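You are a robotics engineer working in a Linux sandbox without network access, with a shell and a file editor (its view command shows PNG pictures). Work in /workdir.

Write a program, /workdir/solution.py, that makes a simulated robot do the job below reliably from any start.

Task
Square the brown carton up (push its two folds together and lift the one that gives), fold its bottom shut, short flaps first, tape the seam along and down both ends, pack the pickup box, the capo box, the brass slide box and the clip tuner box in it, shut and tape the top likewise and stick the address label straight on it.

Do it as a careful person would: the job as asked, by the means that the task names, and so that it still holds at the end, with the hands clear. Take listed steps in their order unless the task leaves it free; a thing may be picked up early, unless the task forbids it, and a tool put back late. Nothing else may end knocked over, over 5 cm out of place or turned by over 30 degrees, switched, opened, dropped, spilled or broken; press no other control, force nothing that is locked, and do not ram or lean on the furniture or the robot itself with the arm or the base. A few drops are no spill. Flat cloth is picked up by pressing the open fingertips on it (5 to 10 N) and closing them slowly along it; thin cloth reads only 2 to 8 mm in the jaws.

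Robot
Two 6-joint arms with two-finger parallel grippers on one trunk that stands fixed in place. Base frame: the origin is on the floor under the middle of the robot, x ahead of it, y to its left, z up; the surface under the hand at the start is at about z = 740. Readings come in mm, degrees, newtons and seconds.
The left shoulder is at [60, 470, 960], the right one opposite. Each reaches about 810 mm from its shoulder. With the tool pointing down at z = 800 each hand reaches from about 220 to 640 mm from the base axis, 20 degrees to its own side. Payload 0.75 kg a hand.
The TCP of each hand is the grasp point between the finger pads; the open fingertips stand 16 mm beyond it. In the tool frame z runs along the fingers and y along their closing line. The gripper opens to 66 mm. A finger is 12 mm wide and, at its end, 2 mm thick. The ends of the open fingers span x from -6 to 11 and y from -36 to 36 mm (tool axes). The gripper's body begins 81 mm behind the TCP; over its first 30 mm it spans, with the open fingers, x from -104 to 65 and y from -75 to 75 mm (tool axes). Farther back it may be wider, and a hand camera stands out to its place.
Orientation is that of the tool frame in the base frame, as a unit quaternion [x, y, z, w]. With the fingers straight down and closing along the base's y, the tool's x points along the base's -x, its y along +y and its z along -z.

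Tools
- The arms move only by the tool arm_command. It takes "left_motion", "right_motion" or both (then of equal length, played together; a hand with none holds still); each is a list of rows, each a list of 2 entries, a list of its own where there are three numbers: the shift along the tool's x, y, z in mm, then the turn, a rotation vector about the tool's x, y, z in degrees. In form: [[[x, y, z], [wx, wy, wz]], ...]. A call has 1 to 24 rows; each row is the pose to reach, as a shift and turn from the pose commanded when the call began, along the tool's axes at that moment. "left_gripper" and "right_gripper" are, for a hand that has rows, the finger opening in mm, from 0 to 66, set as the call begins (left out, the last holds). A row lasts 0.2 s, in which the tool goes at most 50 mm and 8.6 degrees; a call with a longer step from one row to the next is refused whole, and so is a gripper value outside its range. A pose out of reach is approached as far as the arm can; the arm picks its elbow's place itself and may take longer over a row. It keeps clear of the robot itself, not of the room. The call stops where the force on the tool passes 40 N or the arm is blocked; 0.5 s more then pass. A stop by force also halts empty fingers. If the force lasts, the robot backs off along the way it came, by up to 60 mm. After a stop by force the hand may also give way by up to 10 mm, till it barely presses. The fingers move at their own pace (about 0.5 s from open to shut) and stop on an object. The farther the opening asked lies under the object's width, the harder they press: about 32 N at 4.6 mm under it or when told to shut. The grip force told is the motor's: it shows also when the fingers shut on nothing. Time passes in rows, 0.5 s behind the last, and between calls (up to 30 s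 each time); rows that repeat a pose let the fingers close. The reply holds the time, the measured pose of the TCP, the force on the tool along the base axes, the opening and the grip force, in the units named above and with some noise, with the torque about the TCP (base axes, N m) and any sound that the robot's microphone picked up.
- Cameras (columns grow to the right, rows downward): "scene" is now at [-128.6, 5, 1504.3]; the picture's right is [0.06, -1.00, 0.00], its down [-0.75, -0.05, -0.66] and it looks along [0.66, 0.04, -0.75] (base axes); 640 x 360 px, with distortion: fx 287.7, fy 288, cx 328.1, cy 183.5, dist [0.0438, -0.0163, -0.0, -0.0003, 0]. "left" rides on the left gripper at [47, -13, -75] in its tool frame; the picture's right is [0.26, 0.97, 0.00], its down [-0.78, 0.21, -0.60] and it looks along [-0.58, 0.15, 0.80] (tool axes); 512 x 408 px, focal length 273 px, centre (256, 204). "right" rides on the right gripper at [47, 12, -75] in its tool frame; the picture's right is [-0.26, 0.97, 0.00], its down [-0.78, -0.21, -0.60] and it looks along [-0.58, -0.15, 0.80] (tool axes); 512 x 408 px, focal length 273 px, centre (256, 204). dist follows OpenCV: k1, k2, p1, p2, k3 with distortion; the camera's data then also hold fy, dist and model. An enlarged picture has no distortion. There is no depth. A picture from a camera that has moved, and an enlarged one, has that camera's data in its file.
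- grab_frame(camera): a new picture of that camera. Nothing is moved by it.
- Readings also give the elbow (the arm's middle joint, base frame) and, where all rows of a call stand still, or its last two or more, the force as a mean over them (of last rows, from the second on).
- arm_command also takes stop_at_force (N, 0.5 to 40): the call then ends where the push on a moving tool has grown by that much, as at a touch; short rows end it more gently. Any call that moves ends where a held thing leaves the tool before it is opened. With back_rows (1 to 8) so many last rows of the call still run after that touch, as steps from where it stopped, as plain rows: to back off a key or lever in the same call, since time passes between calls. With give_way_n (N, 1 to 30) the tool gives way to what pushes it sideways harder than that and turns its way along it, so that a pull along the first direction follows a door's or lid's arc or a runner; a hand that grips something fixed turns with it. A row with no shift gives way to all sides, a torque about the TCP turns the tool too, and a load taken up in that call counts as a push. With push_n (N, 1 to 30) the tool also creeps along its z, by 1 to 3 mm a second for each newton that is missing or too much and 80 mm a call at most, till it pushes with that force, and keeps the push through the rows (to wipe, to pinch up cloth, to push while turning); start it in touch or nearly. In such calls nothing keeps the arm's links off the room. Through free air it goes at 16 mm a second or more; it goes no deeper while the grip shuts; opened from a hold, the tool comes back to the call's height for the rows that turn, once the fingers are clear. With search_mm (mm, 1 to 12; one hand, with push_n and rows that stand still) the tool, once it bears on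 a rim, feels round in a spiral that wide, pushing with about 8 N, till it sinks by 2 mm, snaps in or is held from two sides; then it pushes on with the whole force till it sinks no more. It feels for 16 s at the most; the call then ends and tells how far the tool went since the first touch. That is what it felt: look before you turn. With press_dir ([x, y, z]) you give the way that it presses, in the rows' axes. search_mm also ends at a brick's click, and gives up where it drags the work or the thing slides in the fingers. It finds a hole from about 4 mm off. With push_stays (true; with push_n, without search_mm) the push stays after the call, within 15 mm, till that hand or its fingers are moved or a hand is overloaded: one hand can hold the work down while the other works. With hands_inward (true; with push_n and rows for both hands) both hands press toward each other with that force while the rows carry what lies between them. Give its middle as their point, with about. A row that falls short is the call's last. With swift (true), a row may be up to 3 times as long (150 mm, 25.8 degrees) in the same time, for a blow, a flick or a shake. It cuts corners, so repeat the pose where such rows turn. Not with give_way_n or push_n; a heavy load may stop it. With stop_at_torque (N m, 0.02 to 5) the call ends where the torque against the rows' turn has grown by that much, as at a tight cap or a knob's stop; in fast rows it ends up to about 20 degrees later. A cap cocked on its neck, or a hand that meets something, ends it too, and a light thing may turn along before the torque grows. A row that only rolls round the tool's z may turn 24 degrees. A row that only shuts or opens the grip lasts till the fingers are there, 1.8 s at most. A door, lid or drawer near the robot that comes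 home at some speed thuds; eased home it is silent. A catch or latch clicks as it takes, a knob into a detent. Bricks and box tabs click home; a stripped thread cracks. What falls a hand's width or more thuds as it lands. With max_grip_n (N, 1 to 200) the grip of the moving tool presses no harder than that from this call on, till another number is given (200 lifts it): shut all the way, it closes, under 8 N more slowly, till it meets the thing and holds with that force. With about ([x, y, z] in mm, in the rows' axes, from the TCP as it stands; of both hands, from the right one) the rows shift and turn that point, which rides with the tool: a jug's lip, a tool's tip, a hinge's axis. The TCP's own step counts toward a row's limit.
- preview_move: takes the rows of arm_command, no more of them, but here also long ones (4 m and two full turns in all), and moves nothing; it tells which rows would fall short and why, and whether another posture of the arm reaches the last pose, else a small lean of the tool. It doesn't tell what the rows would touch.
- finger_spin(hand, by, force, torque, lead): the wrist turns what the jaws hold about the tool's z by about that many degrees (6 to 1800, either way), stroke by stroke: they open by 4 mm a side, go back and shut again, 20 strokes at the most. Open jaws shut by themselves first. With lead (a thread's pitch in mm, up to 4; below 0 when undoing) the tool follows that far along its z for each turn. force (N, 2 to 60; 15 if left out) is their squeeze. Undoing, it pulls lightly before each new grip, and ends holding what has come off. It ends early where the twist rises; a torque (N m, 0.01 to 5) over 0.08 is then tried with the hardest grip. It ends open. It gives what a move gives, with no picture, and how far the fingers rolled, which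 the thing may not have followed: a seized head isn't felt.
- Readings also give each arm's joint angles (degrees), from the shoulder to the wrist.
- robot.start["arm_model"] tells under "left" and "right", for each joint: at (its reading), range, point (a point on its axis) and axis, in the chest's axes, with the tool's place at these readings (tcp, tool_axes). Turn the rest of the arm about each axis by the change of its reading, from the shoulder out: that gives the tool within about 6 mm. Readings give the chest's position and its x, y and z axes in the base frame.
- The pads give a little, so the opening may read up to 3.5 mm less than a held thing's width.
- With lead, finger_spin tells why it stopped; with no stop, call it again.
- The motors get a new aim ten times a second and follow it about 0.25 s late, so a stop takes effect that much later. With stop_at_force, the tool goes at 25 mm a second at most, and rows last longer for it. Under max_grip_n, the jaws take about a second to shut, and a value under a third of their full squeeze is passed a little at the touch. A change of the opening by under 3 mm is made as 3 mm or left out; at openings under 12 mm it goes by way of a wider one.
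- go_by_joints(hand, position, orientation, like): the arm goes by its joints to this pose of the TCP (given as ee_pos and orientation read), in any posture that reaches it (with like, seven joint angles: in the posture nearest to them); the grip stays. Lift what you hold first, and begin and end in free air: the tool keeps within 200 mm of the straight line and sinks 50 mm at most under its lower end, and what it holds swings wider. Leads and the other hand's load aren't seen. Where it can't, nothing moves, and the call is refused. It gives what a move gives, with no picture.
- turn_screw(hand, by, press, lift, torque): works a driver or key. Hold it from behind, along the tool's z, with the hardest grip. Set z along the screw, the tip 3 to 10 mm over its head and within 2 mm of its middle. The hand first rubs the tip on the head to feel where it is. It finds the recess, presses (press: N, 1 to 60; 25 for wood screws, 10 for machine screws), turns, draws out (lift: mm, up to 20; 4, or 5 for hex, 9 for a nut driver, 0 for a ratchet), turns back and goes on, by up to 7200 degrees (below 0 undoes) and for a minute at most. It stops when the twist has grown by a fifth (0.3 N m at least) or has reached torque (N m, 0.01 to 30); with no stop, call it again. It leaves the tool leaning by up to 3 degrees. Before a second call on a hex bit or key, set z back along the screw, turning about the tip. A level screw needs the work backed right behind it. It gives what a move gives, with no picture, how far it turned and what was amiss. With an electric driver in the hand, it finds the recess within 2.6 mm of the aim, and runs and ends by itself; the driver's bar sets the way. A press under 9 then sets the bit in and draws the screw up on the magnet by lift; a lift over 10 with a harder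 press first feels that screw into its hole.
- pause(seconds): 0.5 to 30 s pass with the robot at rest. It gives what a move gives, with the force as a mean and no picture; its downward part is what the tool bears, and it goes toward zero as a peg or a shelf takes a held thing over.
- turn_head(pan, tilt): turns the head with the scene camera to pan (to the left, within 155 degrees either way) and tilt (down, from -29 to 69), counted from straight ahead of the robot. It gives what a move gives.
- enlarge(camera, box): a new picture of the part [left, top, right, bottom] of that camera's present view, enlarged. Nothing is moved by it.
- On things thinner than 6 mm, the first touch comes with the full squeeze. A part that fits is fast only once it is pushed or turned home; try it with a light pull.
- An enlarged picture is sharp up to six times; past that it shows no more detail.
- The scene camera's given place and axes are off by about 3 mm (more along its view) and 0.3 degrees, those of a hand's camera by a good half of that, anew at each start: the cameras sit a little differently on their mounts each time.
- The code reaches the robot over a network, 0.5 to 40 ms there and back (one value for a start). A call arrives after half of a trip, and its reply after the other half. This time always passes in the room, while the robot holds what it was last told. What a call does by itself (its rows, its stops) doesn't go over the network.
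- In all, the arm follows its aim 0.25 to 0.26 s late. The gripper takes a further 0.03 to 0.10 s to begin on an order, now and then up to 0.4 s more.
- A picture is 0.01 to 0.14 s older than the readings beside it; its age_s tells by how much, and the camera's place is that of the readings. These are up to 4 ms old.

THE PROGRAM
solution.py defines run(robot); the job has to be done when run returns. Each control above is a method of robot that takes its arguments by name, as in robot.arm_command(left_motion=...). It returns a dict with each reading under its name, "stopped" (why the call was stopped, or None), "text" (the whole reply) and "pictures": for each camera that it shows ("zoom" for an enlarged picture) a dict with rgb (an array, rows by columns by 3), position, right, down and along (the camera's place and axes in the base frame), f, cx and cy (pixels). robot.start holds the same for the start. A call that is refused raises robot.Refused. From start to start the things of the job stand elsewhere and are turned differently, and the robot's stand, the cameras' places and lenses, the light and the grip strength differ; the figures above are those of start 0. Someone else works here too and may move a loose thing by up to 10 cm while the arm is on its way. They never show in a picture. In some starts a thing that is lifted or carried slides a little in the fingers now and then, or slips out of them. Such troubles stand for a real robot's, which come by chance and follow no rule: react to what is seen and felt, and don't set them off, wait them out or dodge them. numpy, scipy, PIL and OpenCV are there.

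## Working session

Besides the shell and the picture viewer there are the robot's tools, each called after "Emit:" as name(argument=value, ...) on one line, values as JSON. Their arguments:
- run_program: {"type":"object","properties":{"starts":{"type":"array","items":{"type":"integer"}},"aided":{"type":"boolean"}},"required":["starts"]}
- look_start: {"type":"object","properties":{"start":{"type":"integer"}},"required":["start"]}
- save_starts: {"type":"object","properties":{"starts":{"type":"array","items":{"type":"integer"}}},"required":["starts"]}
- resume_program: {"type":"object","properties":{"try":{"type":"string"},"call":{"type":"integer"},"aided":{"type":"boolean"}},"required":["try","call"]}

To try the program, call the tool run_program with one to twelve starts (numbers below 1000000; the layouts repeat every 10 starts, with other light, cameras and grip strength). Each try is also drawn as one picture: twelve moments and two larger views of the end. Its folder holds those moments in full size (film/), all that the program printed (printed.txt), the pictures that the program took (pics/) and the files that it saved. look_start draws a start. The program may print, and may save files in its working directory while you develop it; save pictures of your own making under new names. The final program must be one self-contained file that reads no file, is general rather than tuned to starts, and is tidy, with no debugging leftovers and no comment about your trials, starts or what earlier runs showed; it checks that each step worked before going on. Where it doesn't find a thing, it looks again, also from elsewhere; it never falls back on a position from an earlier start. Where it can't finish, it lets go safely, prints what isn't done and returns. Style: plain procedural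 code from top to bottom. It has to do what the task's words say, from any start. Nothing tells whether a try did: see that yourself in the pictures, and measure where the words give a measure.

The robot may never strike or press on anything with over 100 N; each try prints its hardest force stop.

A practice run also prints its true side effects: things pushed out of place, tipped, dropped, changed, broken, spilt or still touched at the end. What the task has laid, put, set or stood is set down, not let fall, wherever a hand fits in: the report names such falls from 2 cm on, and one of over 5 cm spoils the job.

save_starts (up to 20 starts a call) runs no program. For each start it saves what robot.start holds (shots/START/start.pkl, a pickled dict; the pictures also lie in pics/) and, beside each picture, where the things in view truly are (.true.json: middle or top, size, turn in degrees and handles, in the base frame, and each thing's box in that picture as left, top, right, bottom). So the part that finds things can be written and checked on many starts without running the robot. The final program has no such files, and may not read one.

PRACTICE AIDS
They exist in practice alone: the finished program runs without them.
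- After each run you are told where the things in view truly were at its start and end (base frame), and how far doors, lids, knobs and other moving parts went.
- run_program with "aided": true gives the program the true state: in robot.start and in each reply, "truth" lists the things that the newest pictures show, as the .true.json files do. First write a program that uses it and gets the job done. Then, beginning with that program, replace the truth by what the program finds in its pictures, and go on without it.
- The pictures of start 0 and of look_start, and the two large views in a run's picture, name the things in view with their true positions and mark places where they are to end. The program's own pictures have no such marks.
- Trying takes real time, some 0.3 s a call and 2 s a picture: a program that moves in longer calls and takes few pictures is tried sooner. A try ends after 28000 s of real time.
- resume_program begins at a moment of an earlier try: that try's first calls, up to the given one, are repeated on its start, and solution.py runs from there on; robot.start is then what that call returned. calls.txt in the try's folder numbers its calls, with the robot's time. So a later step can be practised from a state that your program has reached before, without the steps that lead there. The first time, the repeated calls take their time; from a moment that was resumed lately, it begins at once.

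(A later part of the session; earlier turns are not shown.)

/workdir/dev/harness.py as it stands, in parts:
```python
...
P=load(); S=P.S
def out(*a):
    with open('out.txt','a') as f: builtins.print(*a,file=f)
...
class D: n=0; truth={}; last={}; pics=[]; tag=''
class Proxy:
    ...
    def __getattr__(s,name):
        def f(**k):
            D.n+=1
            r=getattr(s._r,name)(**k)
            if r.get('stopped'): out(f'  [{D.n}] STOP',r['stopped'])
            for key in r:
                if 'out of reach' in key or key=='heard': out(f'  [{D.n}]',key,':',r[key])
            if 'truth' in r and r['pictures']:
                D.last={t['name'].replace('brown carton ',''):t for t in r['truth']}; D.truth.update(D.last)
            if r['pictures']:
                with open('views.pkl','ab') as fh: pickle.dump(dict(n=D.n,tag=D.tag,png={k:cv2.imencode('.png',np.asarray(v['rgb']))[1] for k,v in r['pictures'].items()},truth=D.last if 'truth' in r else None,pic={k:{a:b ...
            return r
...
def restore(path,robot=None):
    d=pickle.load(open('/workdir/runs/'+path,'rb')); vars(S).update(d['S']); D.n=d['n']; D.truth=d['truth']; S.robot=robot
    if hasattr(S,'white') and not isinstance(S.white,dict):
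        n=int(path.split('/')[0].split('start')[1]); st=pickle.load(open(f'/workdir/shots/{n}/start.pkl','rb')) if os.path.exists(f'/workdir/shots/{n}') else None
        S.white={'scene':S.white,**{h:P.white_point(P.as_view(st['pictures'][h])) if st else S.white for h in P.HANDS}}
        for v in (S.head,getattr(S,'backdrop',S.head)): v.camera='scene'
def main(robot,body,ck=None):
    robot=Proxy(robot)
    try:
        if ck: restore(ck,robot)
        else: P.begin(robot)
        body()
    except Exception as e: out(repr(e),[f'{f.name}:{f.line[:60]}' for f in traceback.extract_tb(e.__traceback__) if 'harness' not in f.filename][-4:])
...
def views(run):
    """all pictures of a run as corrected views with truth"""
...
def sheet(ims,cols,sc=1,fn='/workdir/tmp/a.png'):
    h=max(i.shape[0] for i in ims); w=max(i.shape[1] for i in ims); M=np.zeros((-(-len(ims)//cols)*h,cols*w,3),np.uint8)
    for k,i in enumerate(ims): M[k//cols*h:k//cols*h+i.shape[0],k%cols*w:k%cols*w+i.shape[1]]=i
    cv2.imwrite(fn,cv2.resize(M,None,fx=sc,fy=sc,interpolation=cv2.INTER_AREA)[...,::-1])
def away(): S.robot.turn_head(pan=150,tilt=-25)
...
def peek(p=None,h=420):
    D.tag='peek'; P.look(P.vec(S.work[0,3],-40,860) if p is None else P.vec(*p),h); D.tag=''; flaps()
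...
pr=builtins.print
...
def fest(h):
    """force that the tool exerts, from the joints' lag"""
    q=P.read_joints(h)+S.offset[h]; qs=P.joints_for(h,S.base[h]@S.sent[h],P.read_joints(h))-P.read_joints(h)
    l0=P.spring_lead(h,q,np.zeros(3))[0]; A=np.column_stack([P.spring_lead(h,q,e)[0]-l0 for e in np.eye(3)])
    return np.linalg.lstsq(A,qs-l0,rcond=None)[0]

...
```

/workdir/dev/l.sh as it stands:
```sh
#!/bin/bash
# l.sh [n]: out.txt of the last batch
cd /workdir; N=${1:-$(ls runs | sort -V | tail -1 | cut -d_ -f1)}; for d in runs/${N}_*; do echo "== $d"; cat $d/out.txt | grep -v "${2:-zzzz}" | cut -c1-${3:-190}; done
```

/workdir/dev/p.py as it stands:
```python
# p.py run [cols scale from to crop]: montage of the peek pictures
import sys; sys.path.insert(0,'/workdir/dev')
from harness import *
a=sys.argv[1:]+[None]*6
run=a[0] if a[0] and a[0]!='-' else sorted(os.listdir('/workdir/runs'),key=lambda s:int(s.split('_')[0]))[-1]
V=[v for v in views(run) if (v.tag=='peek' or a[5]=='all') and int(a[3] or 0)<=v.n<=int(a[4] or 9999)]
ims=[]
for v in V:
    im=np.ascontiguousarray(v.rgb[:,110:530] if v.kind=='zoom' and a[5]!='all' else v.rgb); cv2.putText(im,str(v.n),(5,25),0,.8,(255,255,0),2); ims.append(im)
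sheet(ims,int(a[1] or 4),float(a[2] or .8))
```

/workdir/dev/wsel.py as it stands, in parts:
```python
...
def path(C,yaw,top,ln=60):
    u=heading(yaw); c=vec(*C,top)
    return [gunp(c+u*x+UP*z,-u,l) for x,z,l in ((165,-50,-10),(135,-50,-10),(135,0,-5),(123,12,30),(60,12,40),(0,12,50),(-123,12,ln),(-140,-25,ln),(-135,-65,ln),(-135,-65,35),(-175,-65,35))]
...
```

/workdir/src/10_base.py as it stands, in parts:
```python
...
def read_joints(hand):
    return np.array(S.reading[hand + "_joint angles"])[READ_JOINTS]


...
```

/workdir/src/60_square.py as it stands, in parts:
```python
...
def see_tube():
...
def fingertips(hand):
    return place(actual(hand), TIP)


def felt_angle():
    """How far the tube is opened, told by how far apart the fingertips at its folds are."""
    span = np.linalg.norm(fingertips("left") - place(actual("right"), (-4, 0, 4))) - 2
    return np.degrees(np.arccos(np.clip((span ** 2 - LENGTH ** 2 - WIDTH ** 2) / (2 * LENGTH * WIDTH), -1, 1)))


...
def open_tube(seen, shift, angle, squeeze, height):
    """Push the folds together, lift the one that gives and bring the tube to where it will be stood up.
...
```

```bash
cd /workdir; dev/l.sh 100 zzzz 420
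```

```text
== runs/100_start100
2 step0 t=148 T 
71 step1 t=148 T 
72 step2 t=299 78:carry_box(brass slide,left) 102:open_tube(0,14)=[(382,86,740|-80.0) 92.76] 118:sway_tube(146) 130:sway_tube(145) T  | [402.0, -40.0, 742.0] -78.0 0
138 step3 t=331 T  | [343.0, -133.0, 876.0] -38.0 90
  [217] heard : rip, rip, rip
  [221] heard : rip
  [223] heard : rip, rip, rip
  [225] heard : rip, rip
  [227] heard : rip
  [228] heard : rip
  [233] heard : snap
151 step4 t=654 154:fold_short_flap(0,0) 162:fold_short_flap(2,0) 170:fold_long_flap(3,0) 184:fold_long_flap(1,0) 194:hold_shut 200:take_gun 213:start_tape 221:end_tape 247:is_taped=True T rw=90 rbf=90 fbf=90 bbf=90 lbf=90 | [345.0, -138.0, 876.0] -39.0 90
254 step5 t=713 258:turn_over T  | [488.0, -14.0, 792.0] -101.0 90
275 step6 t=894 280:carry_box(pickup,left) 307:carry_box(capo,right) 334:carry_box(brass slide,left) 360:carry_box(clip tuner,right) T rw=90 rbf=90 fbf=90 bbf=90 | [488.0, -14.0, 792.0] -101.0 90
  [458] heard : rip
  [459] heard : snap, rip, rip
  [462] heard : rip
  [463] heard : rip
  [465] heard : rip, rip, rip
  [467] heard : rip, rip
  [469] heard : rip
  [470] heard : rip, snap, rip
  [471] heard : rip, snap
380 step7 t=1248 383:shift_carton 394:fold_short_flap(0,0) 402:fold_short_flap(2,0) 410:fold_long_flap(3,0) 425:fold_long_flap(1,0) 435:hold_shut 442:take_gun 455:start_tape 463:end_tape 485:is_taped=True T rw=90 rtf=90 btf=90 bbf=90 ftf=90 fbf=90 ltf=90 | [450.0, 8.0, 792.0] -39.0 90
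494 step8 t=1324 495:take_label 525:label_error=[ 4.3 -4.3  1.2] 527:label_error=[-2.3 -2.   0. ] T ftf=90 ltf=90 btf=90 lw=90 lbf=90 rtf=90 fbf=90 bbf=90 | [450.0, 8.0, 792.0] -39.0 90
  EXC Failed('the carton is no longer standing where it can be seen') ['smooth_label:label = see_carton(UPRIGHT, [SHUT])[0] @ LABEL_ON_', 'see_carton:need(seen is not None, "the carton is no longer st', 'need:raise Failed(what)']
536 step9 t=1330 T  | [450.0, 10.0, 792.0] -39.0 90
Trouble in the step 'press the label down': the carton is no longer standing where it can be seen.
  EXC Failed('the carton is no longer standing where it can be seen') ['smooth_label:label = see_carton(UPRIGHT, [SHUT])[0] @ LABEL_ON_', 'see_carton:need(seen is not None, "the carton is no longer st', 'need:raise Failed(what)']
544 step9 t=1339 T  | [450.0, 10.0, 792.0] -39.0 90
Trouble in the step 'press the label down': the carton is no longer standing where it can be seen.
  EXC Failed('the carton is no longer standing where it can be seen') ['smooth_label:label = see_carton(UPRIGHT, [SHUT])[0] @ LABEL_ON_', 'see_carton:need(seen is not None, "the carton is no longer st', 'need:raise Failed(what)']
552 step9 t=1347 T  | [450.0, 10.0, 792.0] -39.0 90
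Trouble in the step 'press the label down': the carton is no longer standing where it can be seen.
Not done: press the label down.
== runs/100_start101
2 step0 t=147 T 
71 step1 t=147 T 
  EXC Failed('no room could be made for the carton') ['square_carton:clear_zone(np.vstack([fingers[shift], work_zone()]', 'clear_zone:raise Failed("no room could be made for the carton']
72 step2 t=280 78:carry_box(capo,right) 99:carry_box(clip tuner,right) 121:open_tube(30,14)=[(381,83,740|-80.0) 97.76] 138:sway_tube(146) T  | None None None
Trouble in the step 'square the carton up': no room could be made for the carton.
  EXC Failed('no room could be made for the carton') ['square_carton:clear_zone(np.vstack([fingers[shift], work_zone()]', 'clear_zone:raise Failed("no room could be made for the carton']
153 step2 t=289 T  | None None None
Trouble in the step 'square the carton up': no room could be made for the carton.
  EXC Failed('no room could be made for the carton') ['square_carton:clear_zone(np.vstack([fingers[shift], work_zone()]', 'clear_zone:raise Failed("no room could be made for the carton']
163 step2 t=297 T  | None None None
Trouble in the step 'square the carton up': no room could be made for the carton.
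Not done: square the carton up; stand it bottom up; shut and tape its bottom; turn it over; pack the boxes; shut and tape its top; lay the label on it; press the label down.
== runs/100_start102
2 step0 t=146 T 
70 step1 t=146 T 
71 step2 t=305 77:carry_box(pickup,left) 98:carry_box(clip tuner,right) 119:open_tube(0,14)=[(383,87,740|-80.0) 92.36] 135:sway_tube(146) 147:sway_tube(145) T  | [405.0, -44.0, 742.0] -75.0 0
155 step3 t=335 T  | [350.0, -129.0, 876.0] -38.0 90
  EXC Failed('the flaps could not be shut') ['<lambda>:("shut and tape its bottom", lambda: seal(BOTTOM_U', 'seal:shut_flaps(rim)', 'shut_flaps:raise Failed("the flaps could not be shut")']
168 step4 t=682 171:fold_short_flap(0,0) 179:fold_short_flap(0,0) 187:fold_short_flap(0,0) 195:fold_short_flap(0,1) 203:fold_short_flap(0,3) 211:shift_carton 222:fold_short_flap(0,0) 230:fold_short_flap(0,0) 238:fold_short_flap(0,1) 246:fold_short_flap(0,3) 254:shift_carton 265:fold_short_flap(0,0) 273:fold_long_flap(3,0) 287:fold_long_flap(1,0) T fbf=44 | [358.0, -140.0, 876.0] -39.0 90
Trouble in the step 'shut and tape its bottom': the flaps could not be shut.
  [324] heard : rip, rip
  [332] heard : snap
  EXC Failed('the carton is no longer standing where it can be seen') ['is_taped:top, angles = see_carton(rim)', 'see_carton:need(seen is not None, "the carton is no longer st', 'need:raise Failed(what)']
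298 step4 t=869 301:hold_shut 307:take_gun 320:start_tape 331:end_tape 357:is_taped! T bbf=-2 lw=106 rbf=67 btf=-12 ltf=23 fbf=-48 rw=106 | [251.0, 342.0, 962.0] -3.0 88
Trouble in the step 'shut and tape its bottom': the carton is no longer standing where it can be seen.
  EXC Failed('the carton is no longer standing where it can be seen') ['shut_flaps:top, angles = see_carton(rim)', 'see_carton:need(seen is not None, "the carton is no longer st', 'need:raise Failed(what)']
363 step4 t=876 T bbf=6 lbf=-4 lw=99 rbf=66 btf=-7 ltf=10 fbf=-47 rw=99 | [269.0, 360.0, 951.0] 9.0 82
Trouble in the step 'shut and tape its bottom': the carton is no longer standing where it can be seen.
Not done: shut and tape its bottom; turn it over; pack the boxes; shut and tape its top; lay the label on it; press the label down.
== runs/100_start103
2 step0 t=148 T 
71 step1 t=148 T 
  [172] STOP stopped in row 23 (left hand): the force on the tool passed its limit at 40 N (the readings are from after the stop); the commanded pose is now the measured one
72 step2 t=542 78:carry_box(pickup,left) 99:carry_box(capo,right) 120:carry_box(brass slide,left) 143:carry_box(clip tuner,right) 163:open_tube(-30,14)=None 193:open_tube(30,15)=None 219:carry_box(brass slide,left) 251:open_tube(30,15)=[(388,92,740|-80.0) 91.79] 268:sway_tube(146) 292:sway_tube(145) T  | [403.0, -41.0, 742.0] -83.0 0
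300 step3 t=573 T  | [345.0, -130.0, 876.0] -38.0 90
  [379] heard : rip, rip
  [382] heard : rip
  [383] heard : rip
  [384] heard : rip
  [385] heard : rip, rip, rip
  [387] heard : rip, rip
  [389] heard : rip
  [390] heard : rip, rip
  [391] heard : snap
313 step4 t=867 316:fold_short_flap(0,0) 324:fold_short_flap(2,0) 332:fold_long_flap(3,0) 346:fold_long_flap(1,0) 356:hold_shut 362:take_gun 375:start_tape 383:end_tape 403:is_taped=True T rw=90 rbf=90 fbf=90 bbf=90 lbf=90 | [347.0, -135.0, 876.0] -38.0 90
410 step5 t=926 414:turn_over T  | [493.0, -14.0, 792.0] -101.0 90
431 step6 t=1093 436:carry_box(pickup,left) 461:carry_box(capo,right) 487:carry_box(brass slide,left) 512:carry_box(clip tuner,right) T rw=90 rbf=90 bbf=90 fbf=90 | [493.0, -15.0, 792.0] -101.0 90
  [611] heard : rip
  [612] heard : snap, rip, rip
  [615] heard : rip
  [616] heard : rip
  [618] heard : rip, rip, rip
  [620] heard : rip, rip
  [622] heard : rip
  [623] heard : rip, snap, rip
  [624] heard : snap
533 step7 t=1417 536:shift_carton 547:fold_short_flap(0,0) 555:fold_short_flap(2,0) 563:fold_long_flap(3,0) 578:fold_long_flap(1,0) 588:hold_shut 595:take_gun 608:start_tape 616:end_tape 635:is_taped=True T rw=90 rtf=90 btf=90 bbf=90 ftf=90 fbf=90 ltf=90 | [460.0, 6.0, 792.0] -39.0 90
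642 step8 t=1493 643:take_label 674:label_error=[-0.1 -2.7  2. ] T ftf=90 ltf=90 btf=90 lw=90 rtf=90 lbf=90 fbf=90 bbf=90 | [460.0, 6.0, 792.0] -39.0 90
  EXC Failed('the carton is no longer standing where it can be seen') ['smooth_label:label = see_carton(UPRIGHT, [SHUT])[0] @ LABEL_ON_', 'see_carton:need(seen is not None, "the carton is no longer st', 'need:raise Failed(what)']
683 step9 t=1499 T  | [460.0, 7.0, 792.0] -39.0 90
Trouble in the step 'press the label down': the carton is no longer standing where it can be seen.
  EXC Failed('the carton is no longer standing where it can be seen') ['smooth_label:label = see_carton(UPRIGHT, [SHUT])[0] @ LABEL_ON_', 'see_carton:need(seen is not None, "the carton is no longer st', 'need:raise Failed(what)']
691 step9 t=1508 T  | [460.0, 7.0, 792.0] -39.0 90
Trouble in the step 'press the label down': the carton is no longer standing where it can be seen.
  EXC Failed('the carton is no longer standing where it can be seen') ['smooth_label:label = see_carton(UPRIGHT, [SHUT])[0] @ LABEL_ON_', 'see_carton:need(seen is not None, "the carton is no longer st', 'need:raise Failed(what)']
699 step9 t=1516 T  | [460.0, 7.0, 792.0] -39.0 90
Trouble in the step 'press the label down': the carton is no longer standing where it can be seen.
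Not done: press the label down.
== runs/100_start104
2 step0 t=149 T 
71 step1 t=149 T 
  [165] STOP stopped in row 21 (left hand): the force on the tool passed its limit at 40 N (the readings are from after the stop); the commanded pose is now the measured one
  EXC Failed('the capo box was not found') ['survey:S.blocks[name] = locate(name + " box", lambda view', 'locate:need(found is not None, f"the {name} was not found', 'need:raise Failed(what)']
72 step2 t=350 78:carry_box(pickup,left) 102:carry_box(capo,right) 123:carry_box(clip tuner,right) 134:carry_box(clip tuner,right) 156:open_tube(0,14)=None T lw=20 | [433.0, -25.0, 742.0] -70.0 0
Trouble in the step 'square the carton up': the capo box was not found.
  EXC Failed('the capo box was not found') ['survey:S.blocks[name] = locate(name + " box", lambda view', 'locate:need(found is not None, f"the {name} was not found', 'need:raise Failed(what)']
192 step2 t=382 T lw=20 | [433.0, -25.0, 742.0] -70.0 0
Trouble in the step 'square the carton up': the capo box was not found.
  EXC Failed('the capo box was not found') ['survey:S.blocks[name] = locate(name + " box", lambda view', 'locate:need(found is not None, f"the {name} was not found', 'need:raise Failed(what)']
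215 step2 t=413 T lw=20 | [433.0, -25.0, 742.0] -70.0 0
Trouble in the step 'square the carton up': the capo box was not found.
Not done: square the carton up; stand it bottom up; shut and tape its bottom; turn it over; pack the boxes; shut and tape its top; lay the label on it; press the label down.
== runs/100_start105
2 step0 t=147 T 
72 step1 t=147 T 
73 step2 t=413 79:carry_box(pickup,left) 101:carry_box(capo,right) 123:carry_box(brass slide,left) 147:carry_box(clip tuner,right) 167:open_tube(-30,14)=[(383,87,740|-80.0) 92.49] 183:sway_tube(146) 207:sway_tube(145) T  | [407.0, -51.0, 742.0] -76.0 0
227 step3 t=444 T  | [344.0, -134.0, 876.0] -38.0 90
  [306] heard : rip, rip
  [309] heard : rip
  [310] heard : rip
  [312] heard : rip, rip, rip
  [314] heard : rip, rip
  [316] heard : rip
  [317] heard : rip
  [318] heard : snap
240 step4 t=744 243:fold_short_flap(0,0) 251:fold_short_flap(2,0) 259:fold_long_flap(3,0) 273:fold_long_flap(1,0) 283:hold_shut 289:take_gun 302:start_tape 310:end_tape 330:is_taped=True T rw=90 rbf=90 fbf=90 bbf=90 lbf=90 | [344.0, -140.0, 876.0] -39.0 90
337 step5 t=803 341:turn_over T  | [491.0, -14.0, 792.0] -100.0 90
  EXC Failed('the boxes could not all be packed') ['pack_boxes:need(not S.unpacked, "the boxes could not all be p', 'need:raise Failed(what)']
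358 step6 t=1143 363:carry_box(pickup,left) 390:carry_box(capo,right) 413:carry_box(capo,right) 435:carry_box(capo,right) 447:carry_box(capo,right) 469:carry_box(capo,right) 491:carry_box(capo,right) 513:carry_box(capo,right) 535:carry_box(capo,right) 557:carry_box(capo,right) 579:carry_box(capo,right) 601:carry_box(capo,right) 623:carry_box(capo,right) 645:carry_box(capo,right) T rw=90 rbf=90 | [491.0, -14.0, 792.0]
Trouble in the step 'pack the boxes': the boxes could not all be packed.
  EXC Failed('the boxes could not all be packed') ['pack_boxes:need(not S.unpacked, "the boxes could not all be p', 'need:raise Failed(what)']
665 step6 t=1476 671:carry_box(capo,right) 693:carry_box(capo,right) 715:carry_box(capo,right) 737:carry_box(capo,right) 759:carry_box(capo,right) 781:carry_box(capo,right) 803:carry_box(capo,right) 825:carry_box(capo,right) 847:carry_box(capo,right) 869:carry_box(capo,right) 891:carry_box(capo,right) 913:carry_box(capo,right) 935:carry_box(capo,right) 957:carry_box(capo,right) T rw=90 rbf=90 | [491.0, -14.0, 792.0] 
Trouble in the step 'pack the boxes': the boxes could not all be packed.
  [1152] STOP stopped in row 1 (right hand): the force on the tool passed its limit at 40 N (the readings are from after the stop); the commanded pose is now the measured one
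  EXC Failed('the boxes could not all be packed') ['pack_boxes:need(not S.unpacked, "the boxes could not all be p', 'need:raise Failed(what)']
977 step6 t=1811 983:carry_box(capo,right) 1005:carry_box(capo,right) 1027:carry_box(capo,right) 1049:carry_box(capo,right) 1071:carry_box(capo,right) 1093:carry_box(capo,right) 1115:carry_box(capo,right) 1137:carry_box(capo,right) 1160:carry_box(capo,right) 1182:carry_box(capo,right) 1204:carry_box(capo,right) 1226:carry_box(capo,right) 1248:carry_box(capo,right) 1270:carry_box(capo,right) T rw=90 rbf=90 | [491.0, -
Trouble in the step 'pack the boxes': the boxes could not all be packed.
Not done: pack the boxes; shut and tape its top; lay the label on it; press the label down.
== runs/100_start106
2 step0 t=148 T 
71 step1 t=148 T 
72 step2 t=339 78:carry_box(pickup,left) 99:carry_box(capo,right) 122:carry_box(clip tuner,right) 142:open_tube(0,14)=[(383,88,740|-80.0) 91.81] 158:sway_tube(146) 170:sway_tube(145) T  | [402.0, -41.0, 742.0] -78.0 0
178 step3 t=370 T  | [340.0, -134.0, 876.0] -38.0 90
  [257] heard : rip, rip
  [260] heard : rip
  [261] heard : rip
  [263] heard : rip, rip, rip
  [265] heard : rip, rip
  [267] heard : rip
  [268] heard : rip, rip
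  [269] heard : snap
191 step4 t=668 194:fold_short_flap(0,0) 202:fold_short_flap(2,0) 210:fold_long_flap(3,0) 224:fold_long_flap(1,0) 234:hold_shut 240:take_gun 253:start_tape 261:end_tape 281:is_taped=True T rw=90 rbf=90 fbf=90 bbf=90 lbf=90 | [350.0, -150.0, 876.0] -37.0 90
288 step5 t=727 292:turn_over T  | [491.0, -17.0, 792.0] -100.0 90
309 step6 t=894 314:carry_box(pickup,left) 340:carry_box(capo,right) 366:carry_box(brass slide,left) 391:carry_box(clip tuner,right) T rw=89 rbf=90 bbf=90 fbf=90 | [491.0, -17.0, 792.0] -100.0 90
  [488] heard : rip
  [489] heard : snap, rip, rip
  [492] heard : rip
  [493] heard : rip
  [495] heard : rip, rip, rip, rip
  [497] heard : rip, rip
  [499] heard : rip
  [500] heard : rip, snap, rip
  [501] heard : snap
411 step7 t=1215 414:shift_carton 425:fold_short_flap(0,0) 433:fold_short_flap(2,0) 441:fold_long_flap(3,0) 456:fold_long_flap(1,0) 466:hold_shut 473:take_gun 485:start_tape 493:end_tape 512:is_taped=True T rw=89 rtf=90 btf=90 bbf=90 ftf=90 fbf=90 ltf=90 | [452.0, 4.0, 792.0] -40.0 90
519 step8 t=1292 520:take_label 551:label_error=[ 5.5 -5.4  1.8] 553:label_error=[-0.2  0.1  1.4] T ftf=90 ltf=90 btf=90 lw=89 rtf=90 fbf=90 lbf=90 bbf=90 | [452.0, 4.0, 792.0] -40.0 90
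  EXC Failed('the carton is no longer standing where it can be seen') ['smooth_label:label = see_carton(UPRIGHT, [SHUT])[0] @ LABEL_ON_', 'see_carton:need(seen is not None, "the carton is no longer st', 'need:raise Failed(what)']
561 step9 t=1298 T  | [453.0, 5.0, 792.0] -40.0 90
Trouble in the step 'press the label down': the carton is no longer standing where it can be seen.
  EXC Failed('the carton is no longer standing where it can be seen') ['smooth_label:label = see_carton(UPRIGHT, [SHUT])[0] @ LABEL_ON_', 'see_carton:need(seen is not None, "the carton is no longer st', 'need:raise Failed(what)']
569 step9 t=1307 T  | [453.0, 5.0, 792.0] -40.0 90
Trouble in the step 'press the label down': the carton is no longer standing where it can be seen.
  EXC Failed('the carton is no longer standing where it can be seen') ['smooth_label:label = see_carton(UPRIGHT, [SHUT])[0] @ LABEL_ON_', 'see_carton:need(seen is not None, "the carton is no longer st', 'need:raise Failed(what)']
577 step9 t=1315 T  | [453.0, 5.0, 792.0] -40.0 90
Trouble in the step 'press the label down': the carton is no longer standing where it can be seen.
Not done: press the label down.
== runs/100_start107
2 step0 t=148 T 
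71 step1 t=148 T 
72 step2 t=356 78:carry_box(pickup,left) 99:carry_box(capo,right) 120:carry_box(brass slide,left) 141:carry_box(clip tuner,right) 161:open_tube(-30,14)=[(381,86,740|-80.0) 93.10] 177:sway_tube(146) 189:sway_tube(145) T  | [403.0, -33.0, 742.0] -77.0 0
197 step3 t=387 T  | [339.0, -127.0, 876.0] -38.0 90
  [276] heard : rip, rip
  [279] heard : rip
  [280] heard : rip
  [282] heard : rip, rip, rip, rip
  [284] heard : rip, rip
  [286] heard : rip
  [287] heard : rip
  [292] heard : snap
210 step4 t=690 213:fold_short_flap(0,0) 221:fold_short_flap(2,0) 229:fold_long_flap(3,0) 243:fold_long_flap(1,0) 253:hold_shut 259:take_gun 272:start_tape 280:end_tape 303:is_taped=True T rw=90 rbf=90 fbf=90 bbf=90 lbf=90 | [340.0, -133.0, 876.0] -38.0 90
310 step5 t=750 314:turn_over T  | [488.0, -9.0, 792.0] -100.0 90
331 step6 t=989 336:carry_box(pickup,left) 361:carry_box(capo,right) 389:carry_box(capo,right) 415:carry_box(brass slide,left) 441:carry_box(clip tuner,right) 462:carry_box(clip tuner,right) T rw=89 rbf=90 bbf=90 fbf=90 | [489.0, -9.0, 792.0] -100.0 90
  [561] heard : rip
  [562] heard : snap, rip, rip, rip
  [566] heard : rip
  [568] heard : rip, rip, rip
  [570] heard : rip, rip
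  [572] heard : rip
  [573] heard : rip, snap, rip
  [574] heard : rip, snap
483 step7 t=1315 486:shift_carton 497:fold_short_flap(0,0) 505:fold_short_flap(2,0) 513:fold_long_flap(3,0) 528:fold_long_flap(1,0) 538:hold_shut 545:take_gun 558:start_tape 566:end_tape 585:is_taped=True T rw=90 rtf=90 btf=90 bbf=90 ftf=90 fbf=90 ltf=90 | [449.0, 19.0, 792.0] -38.0 90
592 step8 t=1390 593:take_label 624:label_error=[ 3.5 -0.9  1.1] T ftf=90 ltf=90 btf=90 lw=90 rtf=90 lbf=90 fbf=90 bbf=90 | [449.0, 19.0, 792.0] -38.0 90
  EXC Failed('the carton is no longer standing where it can be seen') ['smooth_label:label = see_carton(UPRIGHT, [SHUT])[0] @ LABEL_ON_', 'see_carton:need(seen is not None, "the carton is no longer st', 'need:raise Failed(what)']
633 step9 t=1396 T  | [449.0, 21.0, 792.0] -37.0 90
Trouble in the step 'press the label down': the carton is no longer standing where it can be seen.
  EXC Failed('the carton is no longer standing where it can be seen') ['smooth_label:label = see_carton(UPRIGHT, [SHUT])[0] @ LABEL_ON_', 'see_carton:need(seen is not None, "the carton is no longer st', 'need:raise Failed(what)']
641 step9 t=1405 T  | [449.0, 21.0, 792.0] -37.0 90
Trouble in the step 'press the label down': the carton is no longer standing where it can be seen.
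  EXC Failed('the carton is no longer standing where it can be seen') ['smooth_label:label = see_carton(UPRIGHT, [SHUT])[0] @ LABEL_ON_', 'see_carton:need(seen is not None, "the carton is no longer st', 'need:raise Failed(what)']
649 step9 t=1413 T  | [449.0, 21.0, 792.0] -37.0 90
Trouble in the step 'press the label down': the carton is no longer standing where it can be seen.
Not done: press the label down.
== runs/100_start108
2 step0 t=147 T 
70 step1 t=147 T 
71 step2 t=355 77:carry_box(pickup,left) 98:carry_box(capo,right) 119:carry_box(brass slide,left) 140:carry_box(clip tuner,right) 160:open_tube(0,14)=[(383,88,740|-80.0) 91.46] 176:sway_tube(146) 188:sway_tube(145) T  | [393.0, -44.0, 742.0] -80.0 0
196 step3 t=387 T  | [342.0, -133.0, 876.0] -38.0 90
  [261] STOP stopped in row 19 (right hand): the force on the tool passed its limit at 46 N (the readings are from after the stop) (hand on the robot's body); the commanded pose is now the measured one
  [263] STOP stopped in row 11 (right hand): the force on the tool passed its limit at 56 N (the readings are from after the stop) (hand on the robot's body); the commanded pose is now the measured one
  EXC Failed("the right arm was stopped on its way: stopped in row 11 (right hand): the force on the tool passed its limit at 56 N (the readings are from after the stop) (hand on the robot's body); the commanded pose is now the measured one") ['travel:return travel(hand, end, pace=pace)', 'travel:need(not stopped, f"the {hand} arm was stopped on ', 'need:raise Failed(what)']
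209 step4 t=564 212:fold_short_flap(0,0) 220:fold_short_flap(2,0) 228:fold_long_flap(3,0) 242:fold_long_flap(1,0) 252:hold_shut 258:take_gun! T lbf=90 bbf=90 fbf=90 lw=90 rbf=90 ftf=2 | [339.0, -131.0, 876.0] -41.0 90
Trouble in the step 'shut and tape its bottom': the right arm was stopped on its way: stopped in row 11 (right hand): the force on the tool passed its limit at 56 N (the readings are from after the stop) (hand on the robot's body); the commanded pose is now the measured one.
  [282] STOP stopped in row 19 (right hand): the force on the tool passed its limit at 52 N (the readings are from after the stop) (hand on the robot's body); the commanded pose is now the measured one
  [284] STOP stopped in row 11 (right hand): the force on the tool passed its limit at 47 N (the readings are from after the stop) (hand on the robot's body); the commanded pose is now the measured one
  EXC Failed("the right arm was stopped on its way: stopped in row 11 (right hand): the force on the tool passed its limit at 47 N (the readings are from after the stop) (hand on the robot's body); the commanded pose is now the measured one") ['travel:return travel(hand, end, pace=pace)', 'travel:need(not stopped, f"the {hand} arm was stopped on ', 'need:raise Failed(what)']
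270 step4 t=628 273:hold_shut 279:take_gun! T lbf=89 fbf=74 bbf=76 lw=90 rbf=89 rw=90 | [341.0, -132.0, 876.0] -40.0 90
Trouble in the step 'shut and tape its bottom': the right arm was stopped on its way: stopped in row 11 (right hand): the force on the tool passed its limit at 47 N (the readings are from after the stop) (hand on the robot's body); the commanded pose is now the measured one.
  [303] STOP stopped in row 19 (right hand): the force on the tool passed its limit at 47 N (the readings are from after the stop) (hand on the robot's body); the commanded pose is now the measured one
  [305] STOP stopped in row 11 (right hand): the force on the tool passed its limit at 46 N (the readings are from after the stop) (hand on the robot's body); the commanded pose is now the measured one
  EXC Failed("the right arm was stopped on its way: stopped in row 11 (right hand): the force on the tool passed its limit at 46 N (the readings are from after the stop) (hand on the robot's body); the commanded pose is now the measured one") ['travel:return travel(hand, end, pace=pace)', 'travel:need(not stopped, f"the {hand} arm was stopped on ', 'need:raise Failed(what)']
291 step4 t=693 294:hold_shut 300:take_gun! T lbf=88 fbf=64 bbf=66 lw=90 rbf=88 rw=90 | [343.0, -131.0, 876.0] -40.0 90
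Trouble in the step 'shut and tape its bottom': the right arm was stopped on its way: stopped in row 11 (right hand): the force on the tool passed its limit at 46 N (the readings are from after the stop) (hand on the robot's body); the commanded pose is now the measured one.
Not done: shut and tape its bottom; turn it over; pack the boxes; shut and tape its top; lay the label on it; press the label down.
== runs/100_start109
2 step0 t=148 T 
71 step1 t=148 T 
  [176] STOP stopped in row 23 (left hand): the force on the tool passed its limit at 40 N (the readings are from after the stop); the commanded pose is now the measured one
  EXC Failed('the right hand cannot take the pose that it needs') ['open_tube:travel(hand, at_folds(fold, angle, off=vec(12, 0, ', 'travel:need(joint_margin(hand, end) > 0, f"the {hand} han', 'need:raise Failed(what)']
72 step2 t=343 78:carry_box(pickup,left) 100:carry_box(capo,right) 123:carry_box(brass slide,left) 145:carry_box(clip tuner,right) 167:open_tube(0,14)=None 185:open_tube! T  | [457.0, 13.0, 742.0] -59.0 0
Trouble in the step 'square the carton up': the right hand cannot take the pose that it needs.
  EXC Failed('the right hand cannot take the pose that it needs') ['open_tube:travel(hand, at_folds(fold, angle, off=vec(12, 0, ', 'travel:need(joint_margin(hand, end) > 0, f"the {hand} han', 'need:raise Failed(what)']
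192 step2 t=366 197:open_tube! T  | [457.0, 13.0, 742.0] -59.0 0
Trouble in the step 'square the carton up': the right hand cannot take the pose that it needs.
  EXC Failed('the right hand cannot take the pose that it needs') ['open_tube:travel(hand, at_folds(fold, angle, off=vec(12, 0, ', 'travel:need(joint_margin(hand, end) > 0, f"the {hand} han', 'need:raise Failed(what)']
204 step2 t=388 209:open_tube! T  | [457.0, 13.0, 742.0] -59.0 0
Trouble in the step 'square the carton up': the right hand cannot take the pose that it needs.
Not done: square the carton up; stand it bottom up; shut and tape its bottom; turn it over; pack the boxes; shut and tape its top; lay the label on it; press the label down.
```

```bash
cd /workdir; sed -i "s/if 'out of reach' in key or key=='heard': out/if 'out of reach' in key or key=='heard' and set(r[key].replace(',','').split())-{'rip','snap'}: out/; s/out(f'  \[{D.n}\] STOP',r\['stopped'\])/out(f'  [{D.n}] STOP',r['stopped'].replace('the force on the tool passed its limit ','').replace(' (the readings are from after the stop)','').replace('; the commanded pose is now the measured one',''))/" dev/harness.py; ls runs/100_start109; sed -n 170,180p runs/100_start109/calls.txt | cut -c1-250; python3 dev/p.py 100_start109 3 .55 168 186 all
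```

```text
calls.txt
ck_100_carry_box.pkl
ck_123_carry_box.pkl
ck_145_carry_box.pkl
ck_167_open_tube.pkl
ck_185_open_tube.pkl
ck_192_step2.pkl
ck_197_open_tube.pkl
ck_204_step2.pkl
ck_209_open_tube.pkl
ck_216_end.pkl
ck_2_step0.pkl
ck_71_step1.pkl
ck_72_step2.pkl
ck_78_carry_box.pkl
film
film.png
out.txt
pics
printed.txt
solution.py
views.pkl
170 297.9 s arm_command
171 297.9 s enlarge
172 300.6 s arm_command
173 302.9 s arm_command
174 308.2 s arm_command
175 311.3 s arm_command
176 316.4 s arm_command
177 318.6 s arm_command
178 319.3 s go_by_joints
179 324.6 s arm_command
180 328.6 s arm_command
```

View /workdir/tmp/a.png

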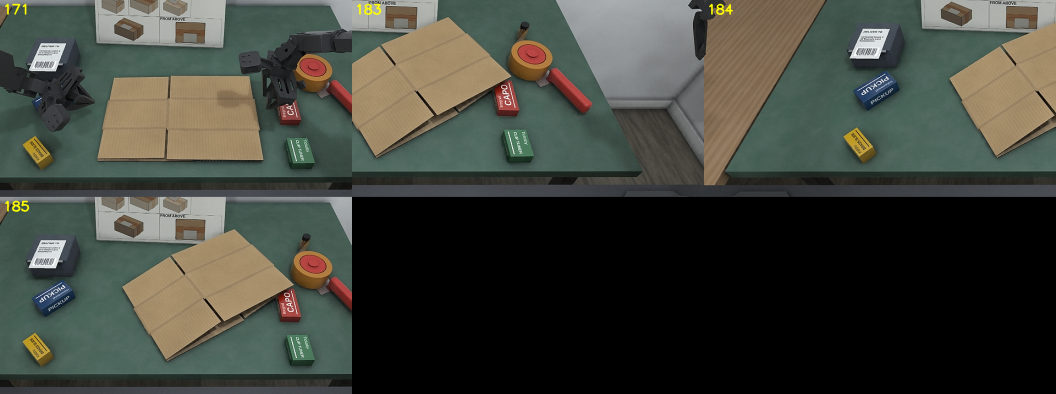

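```bash
cd /workdir; cat > solution.py <<'EOF'
import sys; sys.path.insert(0,'/workdir/dev')
from harness import *
from prog import *
def body():
    mb=P.move_both
    def m(stations,**k):
        if len(stations)==12 and k.get('swing')==3:
            k['hold']=0
            for s in stations[1:]:
                r=mb([s],**k); out(D.n,'L',fingertips('left'),lag('left'),'F',np.array(S.reading['left_force']),fest('left'),'q',read_joints('left').round(),'R',fest('right'),round(felt_angle()))
                if r: return r
            return
        r=mb(stations,**k); out(D.n,'L',fingertips('left'),lag('left'),'F',np.array(S.reading['left_force']),fest('left'),'q',read_joints('left').round(),'R',fest('right'),round(felt_angle())); return r
    P.move_both=m
    fold,angle=see_tube()
    out(open_tube(fold,0,2.5,14,2.9)); peek(); away()
def run(robot): main(robot,body,'100_start109/ck_167_open_tube.pkl')
EOF
```

```text
(no output)
```

Emit:
resume_program(try="100_start109", call=167, aided=true)

```text
start 109: the program ran to its end; ended at 326 s after 22 calls; force stops 1, the hardest at 40 N; side effects: parcel back is still touched; parcel left is still touched; picture: runs/101_start109/film.png
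truly, at the start (base frame, mm): brown carton middle [427.0, 97.0, 742.0], turned -91.0 degrees; pickup box middle [424.0, 334.0, 758.0], turned 10.0 degrees; brown carton inside top [382.0, 97.0, 828.0], turned -91.0 degrees; capo box middle [505.0, -228.0, 753.0], turned 5.0 degrees; brass slide box middle [318.0, 352.0, 757.0], turned 159.0 degrees; clip tuner box middle [310.0, -243.0, 755.0], turned -8.0 degrees; address label middle [582.0, 398.0, 815.0], turned -91.0 degrees; brown carton back bottom flap middle [331.0, -72.0, 752.0], turned to 0.0 degrees (shut 90.0, open 0.0); brown carton back wall middle [425.0, -73.0, 752.0], turned to 178.0 degrees (shut 90.0, open 0.0); brown carton left wall middle [427.0, 132.0, 749.0], turned to 2.0 degrees (shut 90.0, open 0.0); brown carton left bottom flap middle [337.0, 133.0, 749.0], turned to 0.0 degrees (shut 90.0, open 0.0); label feeder middle [608.0, 397.0, 777.0], turned -91.0 degrees; brown carton front bottom flap middle [333.0, 98.0, 742.0], turned to 0.0 degrees (shut 90.0, open 0.0); brown carton left top flap middle [517.0, 131.0, 749.0], turned to 0.0 degrees (shut 90.0, open 0.0); brown carton back top flap middle [519.0, -74.0, 752.0], turned to 0.0 degrees (shut 90.0, open 0.0); brown carton front top flap middle [520.0, 96.0, 742.0], turned to 0.0 degrees (shut 90.0, open 0.0)
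truly, at the end (base frame, mm): brown carton middle [455.0, 32.0, 817.0], turned -70.0 degrees; pickup box middle [464.0, 364.0, 758.0], turned 135.0 degrees; capo box middle [443.0, -279.0, 753.0], turned -1.0 degrees; brass slide box middle [305.0, 360.0, 757.0], turned 46.0 degrees; clip tuner box middle [304.0, -278.0, 755.0], turned -179.0 degrees; address label middle [582.0, 398.0, 815.0], turned -91.0 degrees; brown carton left wall middle [388.0, 103.0, 880.0], turned to 64.4 degrees (shut 90.0, open 0.0); brown carton right wall middle [471.0, -125.0, 897.0], turned to 64.4 degrees (shut 90.0, open 0.0); brown carton back wall middle [404.0, -53.0, 960.0], turned to 115.6 degrees (shut 90.0, open 0.0); brown carton left top flap middle [460.0, 133.0, 924.0], turned to 0.0 degrees (shut 90.0, open 0.0); brown carton left bottom flap middle [315.0, 74.0, 836.0], turned to 0.0 degrees (shut 90.0, open 0.0); brown carton right bottom flap middle [398.0, -154.0, 853.0], turned to -0.0 degrees (shut 90.0, open 0.0); brown carton back top flap middle [479.0, -22.0, 1005.0], turned to 0.0 degrees (shut 90.0, open 0.0); brown carton back bottom flap middle [328.0, -84.0, 914.0], turned to 0.0 degrees (shut 90.0, open 0.0); brown carton front top flap middle [530.0, 63.0, 863.0], turned to 0.2 degrees (shut 90.0, open 0.0); brown carton front bottom flap middle [379.0, 1.0, 772.0], turned to 0.1 degrees (shut 90.0, open 0.0)
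truly, parts that move: brown carton back bottom flap turns from 90 (shut) to 0 (open) degrees: 0 at the start, 0 to 0 on the way, 0 at the end; brown carton back wall turns from 90 (shut) to 0 (open) degrees: 178 at the start, 100.4 to 178 on the way, 115.6 at the end; brown carton left wall turns from 90 (shut) to 0 (open) degrees: 2 at the start, 2 to 79.6 on the way, 64.4 at the end; brown carton left bottom flap turns from 90 (shut) to 0 (open) degrees: 0 at the start, 0 to 0 on the way, 0 at the end; brown carton front bottom flap turns from 90 (shut) to 0 (open) degrees: 0 at the start, 0 to 0.1 on the way, 0.1 at the end; brown carton left top flap turns from 90 (shut) to 0 (open) degrees: 0 at the start, 0 to 0 on the way, 0 at the end; brown carton back top flap turns from 90 (shut) to 0 (open) degrees: 0 at the start, 0 to 0 on the way, 0 at the end; brown carton front top flap turns from 90 (shut) to 0 (open) degrees: 0 at the start, 0 to 0.2 on the way, 0.2 at the end
```

```bash
cd /workdir; dev/l.sh
```

```text
== runs/101_start109
173 L [419.5 233.  741.4] [-1.1 -1.6  2.8] F [-9.   6.1 13.4] [  8.6  -6.  -13.1] q [ 21.  33. 128. 110.  28. 118.] R [  1.9   2.4 -10.5] 0
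174 L [418.9 220.  744. ] [-1.7 -2.7 -0.3] F [-2.1  8.8  3. ] [ 2.6 -9.3 -1.9] q [ 23.  32. 127. 110.  27. 121.] R [ 1.5  9.5 -2.4] 5
176 L [420.5 224.9 743.3] [-0.   2.2 -1. ] F [-0.2  6.   1.3] [ 1.5 -7.8 -3.9] q [ 22.  33. 128. 111.  29. 118.] R [-1.5  6.6  3.6] 38
177 L [415.  207.8 743.6] [-2.2 -3.   0. ] F [-3.3 10.7  3.4] [  2.5 -11.3  -5.8] q [ 24.  33. 126. 111.  28. 119.] R [0.3 4.8 2.9] 43
178 L [413.7 197.2 743.4] [-0.2 -1.7 -0.2] F [-3.6 10.7  6.1] [  1.4 -10.9  -6.3] q [ 26.  34. 125. 110.  28. 120.] R [0.5 3.9 3.3] 48
179 L [408.9 185.5 743.4] [-1.5 -1.6 -0.1] F [-4.3  8.4  3. ] [  4.5 -12.4  -8.8] q [ 27.  34. 124. 108.  28. 122.] R [-0.1  3.1  3.1] 53
180 L [407.5 176.5 742.9] [ 0.4  1.1 -0.5] F [-5.6 12.2  6.8] [  4.4 -13.   -8.4] q [ 28.  34. 123. 107.  28. 123.] R [ 0.4  7.1 -7.7] 58
181 L [404.9 164.8 742.9] [ 1.   1.4 -0.6] F [-4.1  9.8  4.3] [-0.3 -8.5 -5.3] q [ 30.  35. 122. 107.  28. 123.] R [ 0.4  6.7 -8. ] 62
182 L [403.7 155.  742.1] [ 3.3  3.4 -1.3] F [-3.6  8.2  3.8] [  3.9 -12.9  -8.3] q [ 31.  36. 120. 104.  28. 126.] R [-0.5  5.3 -7.4] 66
183 L [404.7 150.4 742.3] [ 7.5 10.6 -1.1] F [-6.3 18.5 10.8] [  4.6 -17.3 -11.5] q [ 31.  36. 119. 102.  28. 127.] R [-2.3  3.1 -5.3] 68
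184 L [405.8 142.6 742.4] [11.8 14.6 -1. ] F [-6.  18.7  9.3] [  4.6 -19.5 -12.1] q [ 32.  37. 118. 100.  28. 129.] R [-2.3  2.7 -5.7] 72
185 L [406.2 133.2 742.3] [15.4 17.2 -1.1] F [-5.3 20.3 11.8] [  4.2 -20.4 -12.2] q [ 32.  38. 116.  98.  28. 130.] R [-0.5  4.2 -8. ] 76
  [186] STOP stopped in row 2 (left hand): at 40 N
186 L [406.9 126.6 742.6] [ 0.5 -0.3  0.4] F [0.  0.5 1.3] [ 0. -0. -0.] q [ 34.  38. 116. 101.  28. 130.] R [-0. -0. -0.] 78
None
   T lw=65 | [455.0, 32.0, 816.0] -70.0 29
```

```bash
cd /workdir; python3 - <<'EOF'
import sys; sys.path.insert(0,'/workdir/dev')
from harness import *
V=views('100_start102'); ims=[]
for v in V:
    if 168<=v.n<=212 or v.n in(265,273,287):
        im=np.ascontiguousarray(v.rgb[:,130:510]); cv2.putText(im,str(v.n),(5,25),0,.8,(255,255,0),2); ims.append(im); pr(v.n,v.truth['brown carton']['centre'],v.truth['brown carton']['yaw'],{k:t['now'] for k,t in v.truth.items() if 'bottom' in k or 'wall' in k})
sheet(ims,5,.6)
for n in range(100,110):
    f=sorted(glob.glob(f'runs/100_start{n}/ck_*_step2.pkl'))[0]; restore(f[5:]); pr(n,S.table_edge,S.offset['left'],S.offset['right'])
EOF
```

```text
168 [350.0, -129.0, 876.0] -38.0 {'front bottom flap': 1.1, 'right bottom flap': -0.0}
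171 [350.0, -129.0, 876.0] -38.0 {'front bottom flap': 1.1, 'right bottom flap': -0.0}
179 [352.0, -135.0, 876.0] -39.0 {'front bottom flap': 1.1}
187 [357.0, -137.0, 876.0] -39.0 {'front bottom flap': 1.1}
195 [362.0, -140.0, 876.0] -39.0 {'front bottom flap': 1.1}
203 [366.0, -142.0, 876.0] -40.0 {'front bottom flap': 1.1}
211 [369.0, -144.0, 876.0] -40.0 {'front bottom flap': 1.1}
265 [354.0, -134.0, 876.0] -38.0 {'front bottom flap': 0.1}
273 [359.0, -138.0, 876.0] -39.0 {'front bottom flap': 0.1}
287 [358.0, -140.0, 876.0] -39.0 {'front bottom flap': 44.5}
100 300 [-0.8  0.  -0.4  2.5 -0.1 -2.4] [ 1.  -0.3  0.2 -2.9 -2.  -1.9]
101 236 [ 1.   0.6 -0.3 -2.9 -1.2 -3.9] [-0.1 -0.5  0.2  0.3 -0.8  2.9]
102 252 [-0.3  0.1 -0.3  2.2  0.8 -1.6] [-0.1 -0.4  0.4 -0.7  1.2  1.5]
103 248 [-1.5 -0.   0.1  4.6  3.8 -2.4] [ 0.5 -0.3  0.3 -0.5 -0.5 -2.1]
104 252 [-1.2  0.2  0.5  3.4 -0.4  0.4] [ 0.9  0.2  0.3 -1.9 -1.5  1.6]
105 300 [-0.4  0.5  0.3  2.2 -2.1 -3.4] [ 0.2 -0.4 -0.5 -0.9  0.8 -1.6]
106 252 [ 1.7  0.1 -0.1 -5.5  0.5 -2.5] [ 1.2 -0.  -0.  -3.6  0.4 -1.1]
107 232 [-1.1  0.1  0.2  5.5 -1.6 -1.1] [ 0.1 -0.3  0.  -1.  -0.5  0.3]
108 236 [ 0.5  0.5 -0.2 -1.8 -0.2  1. ] [ 1.9  0.   0.  -5.7 -1.4 -1.7]
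109 244 [-1.2  0.2  0.   3.5  3.8 -2.3] [ 0.1 -0.3  0.1  1.1  0.6 -0.7]
```

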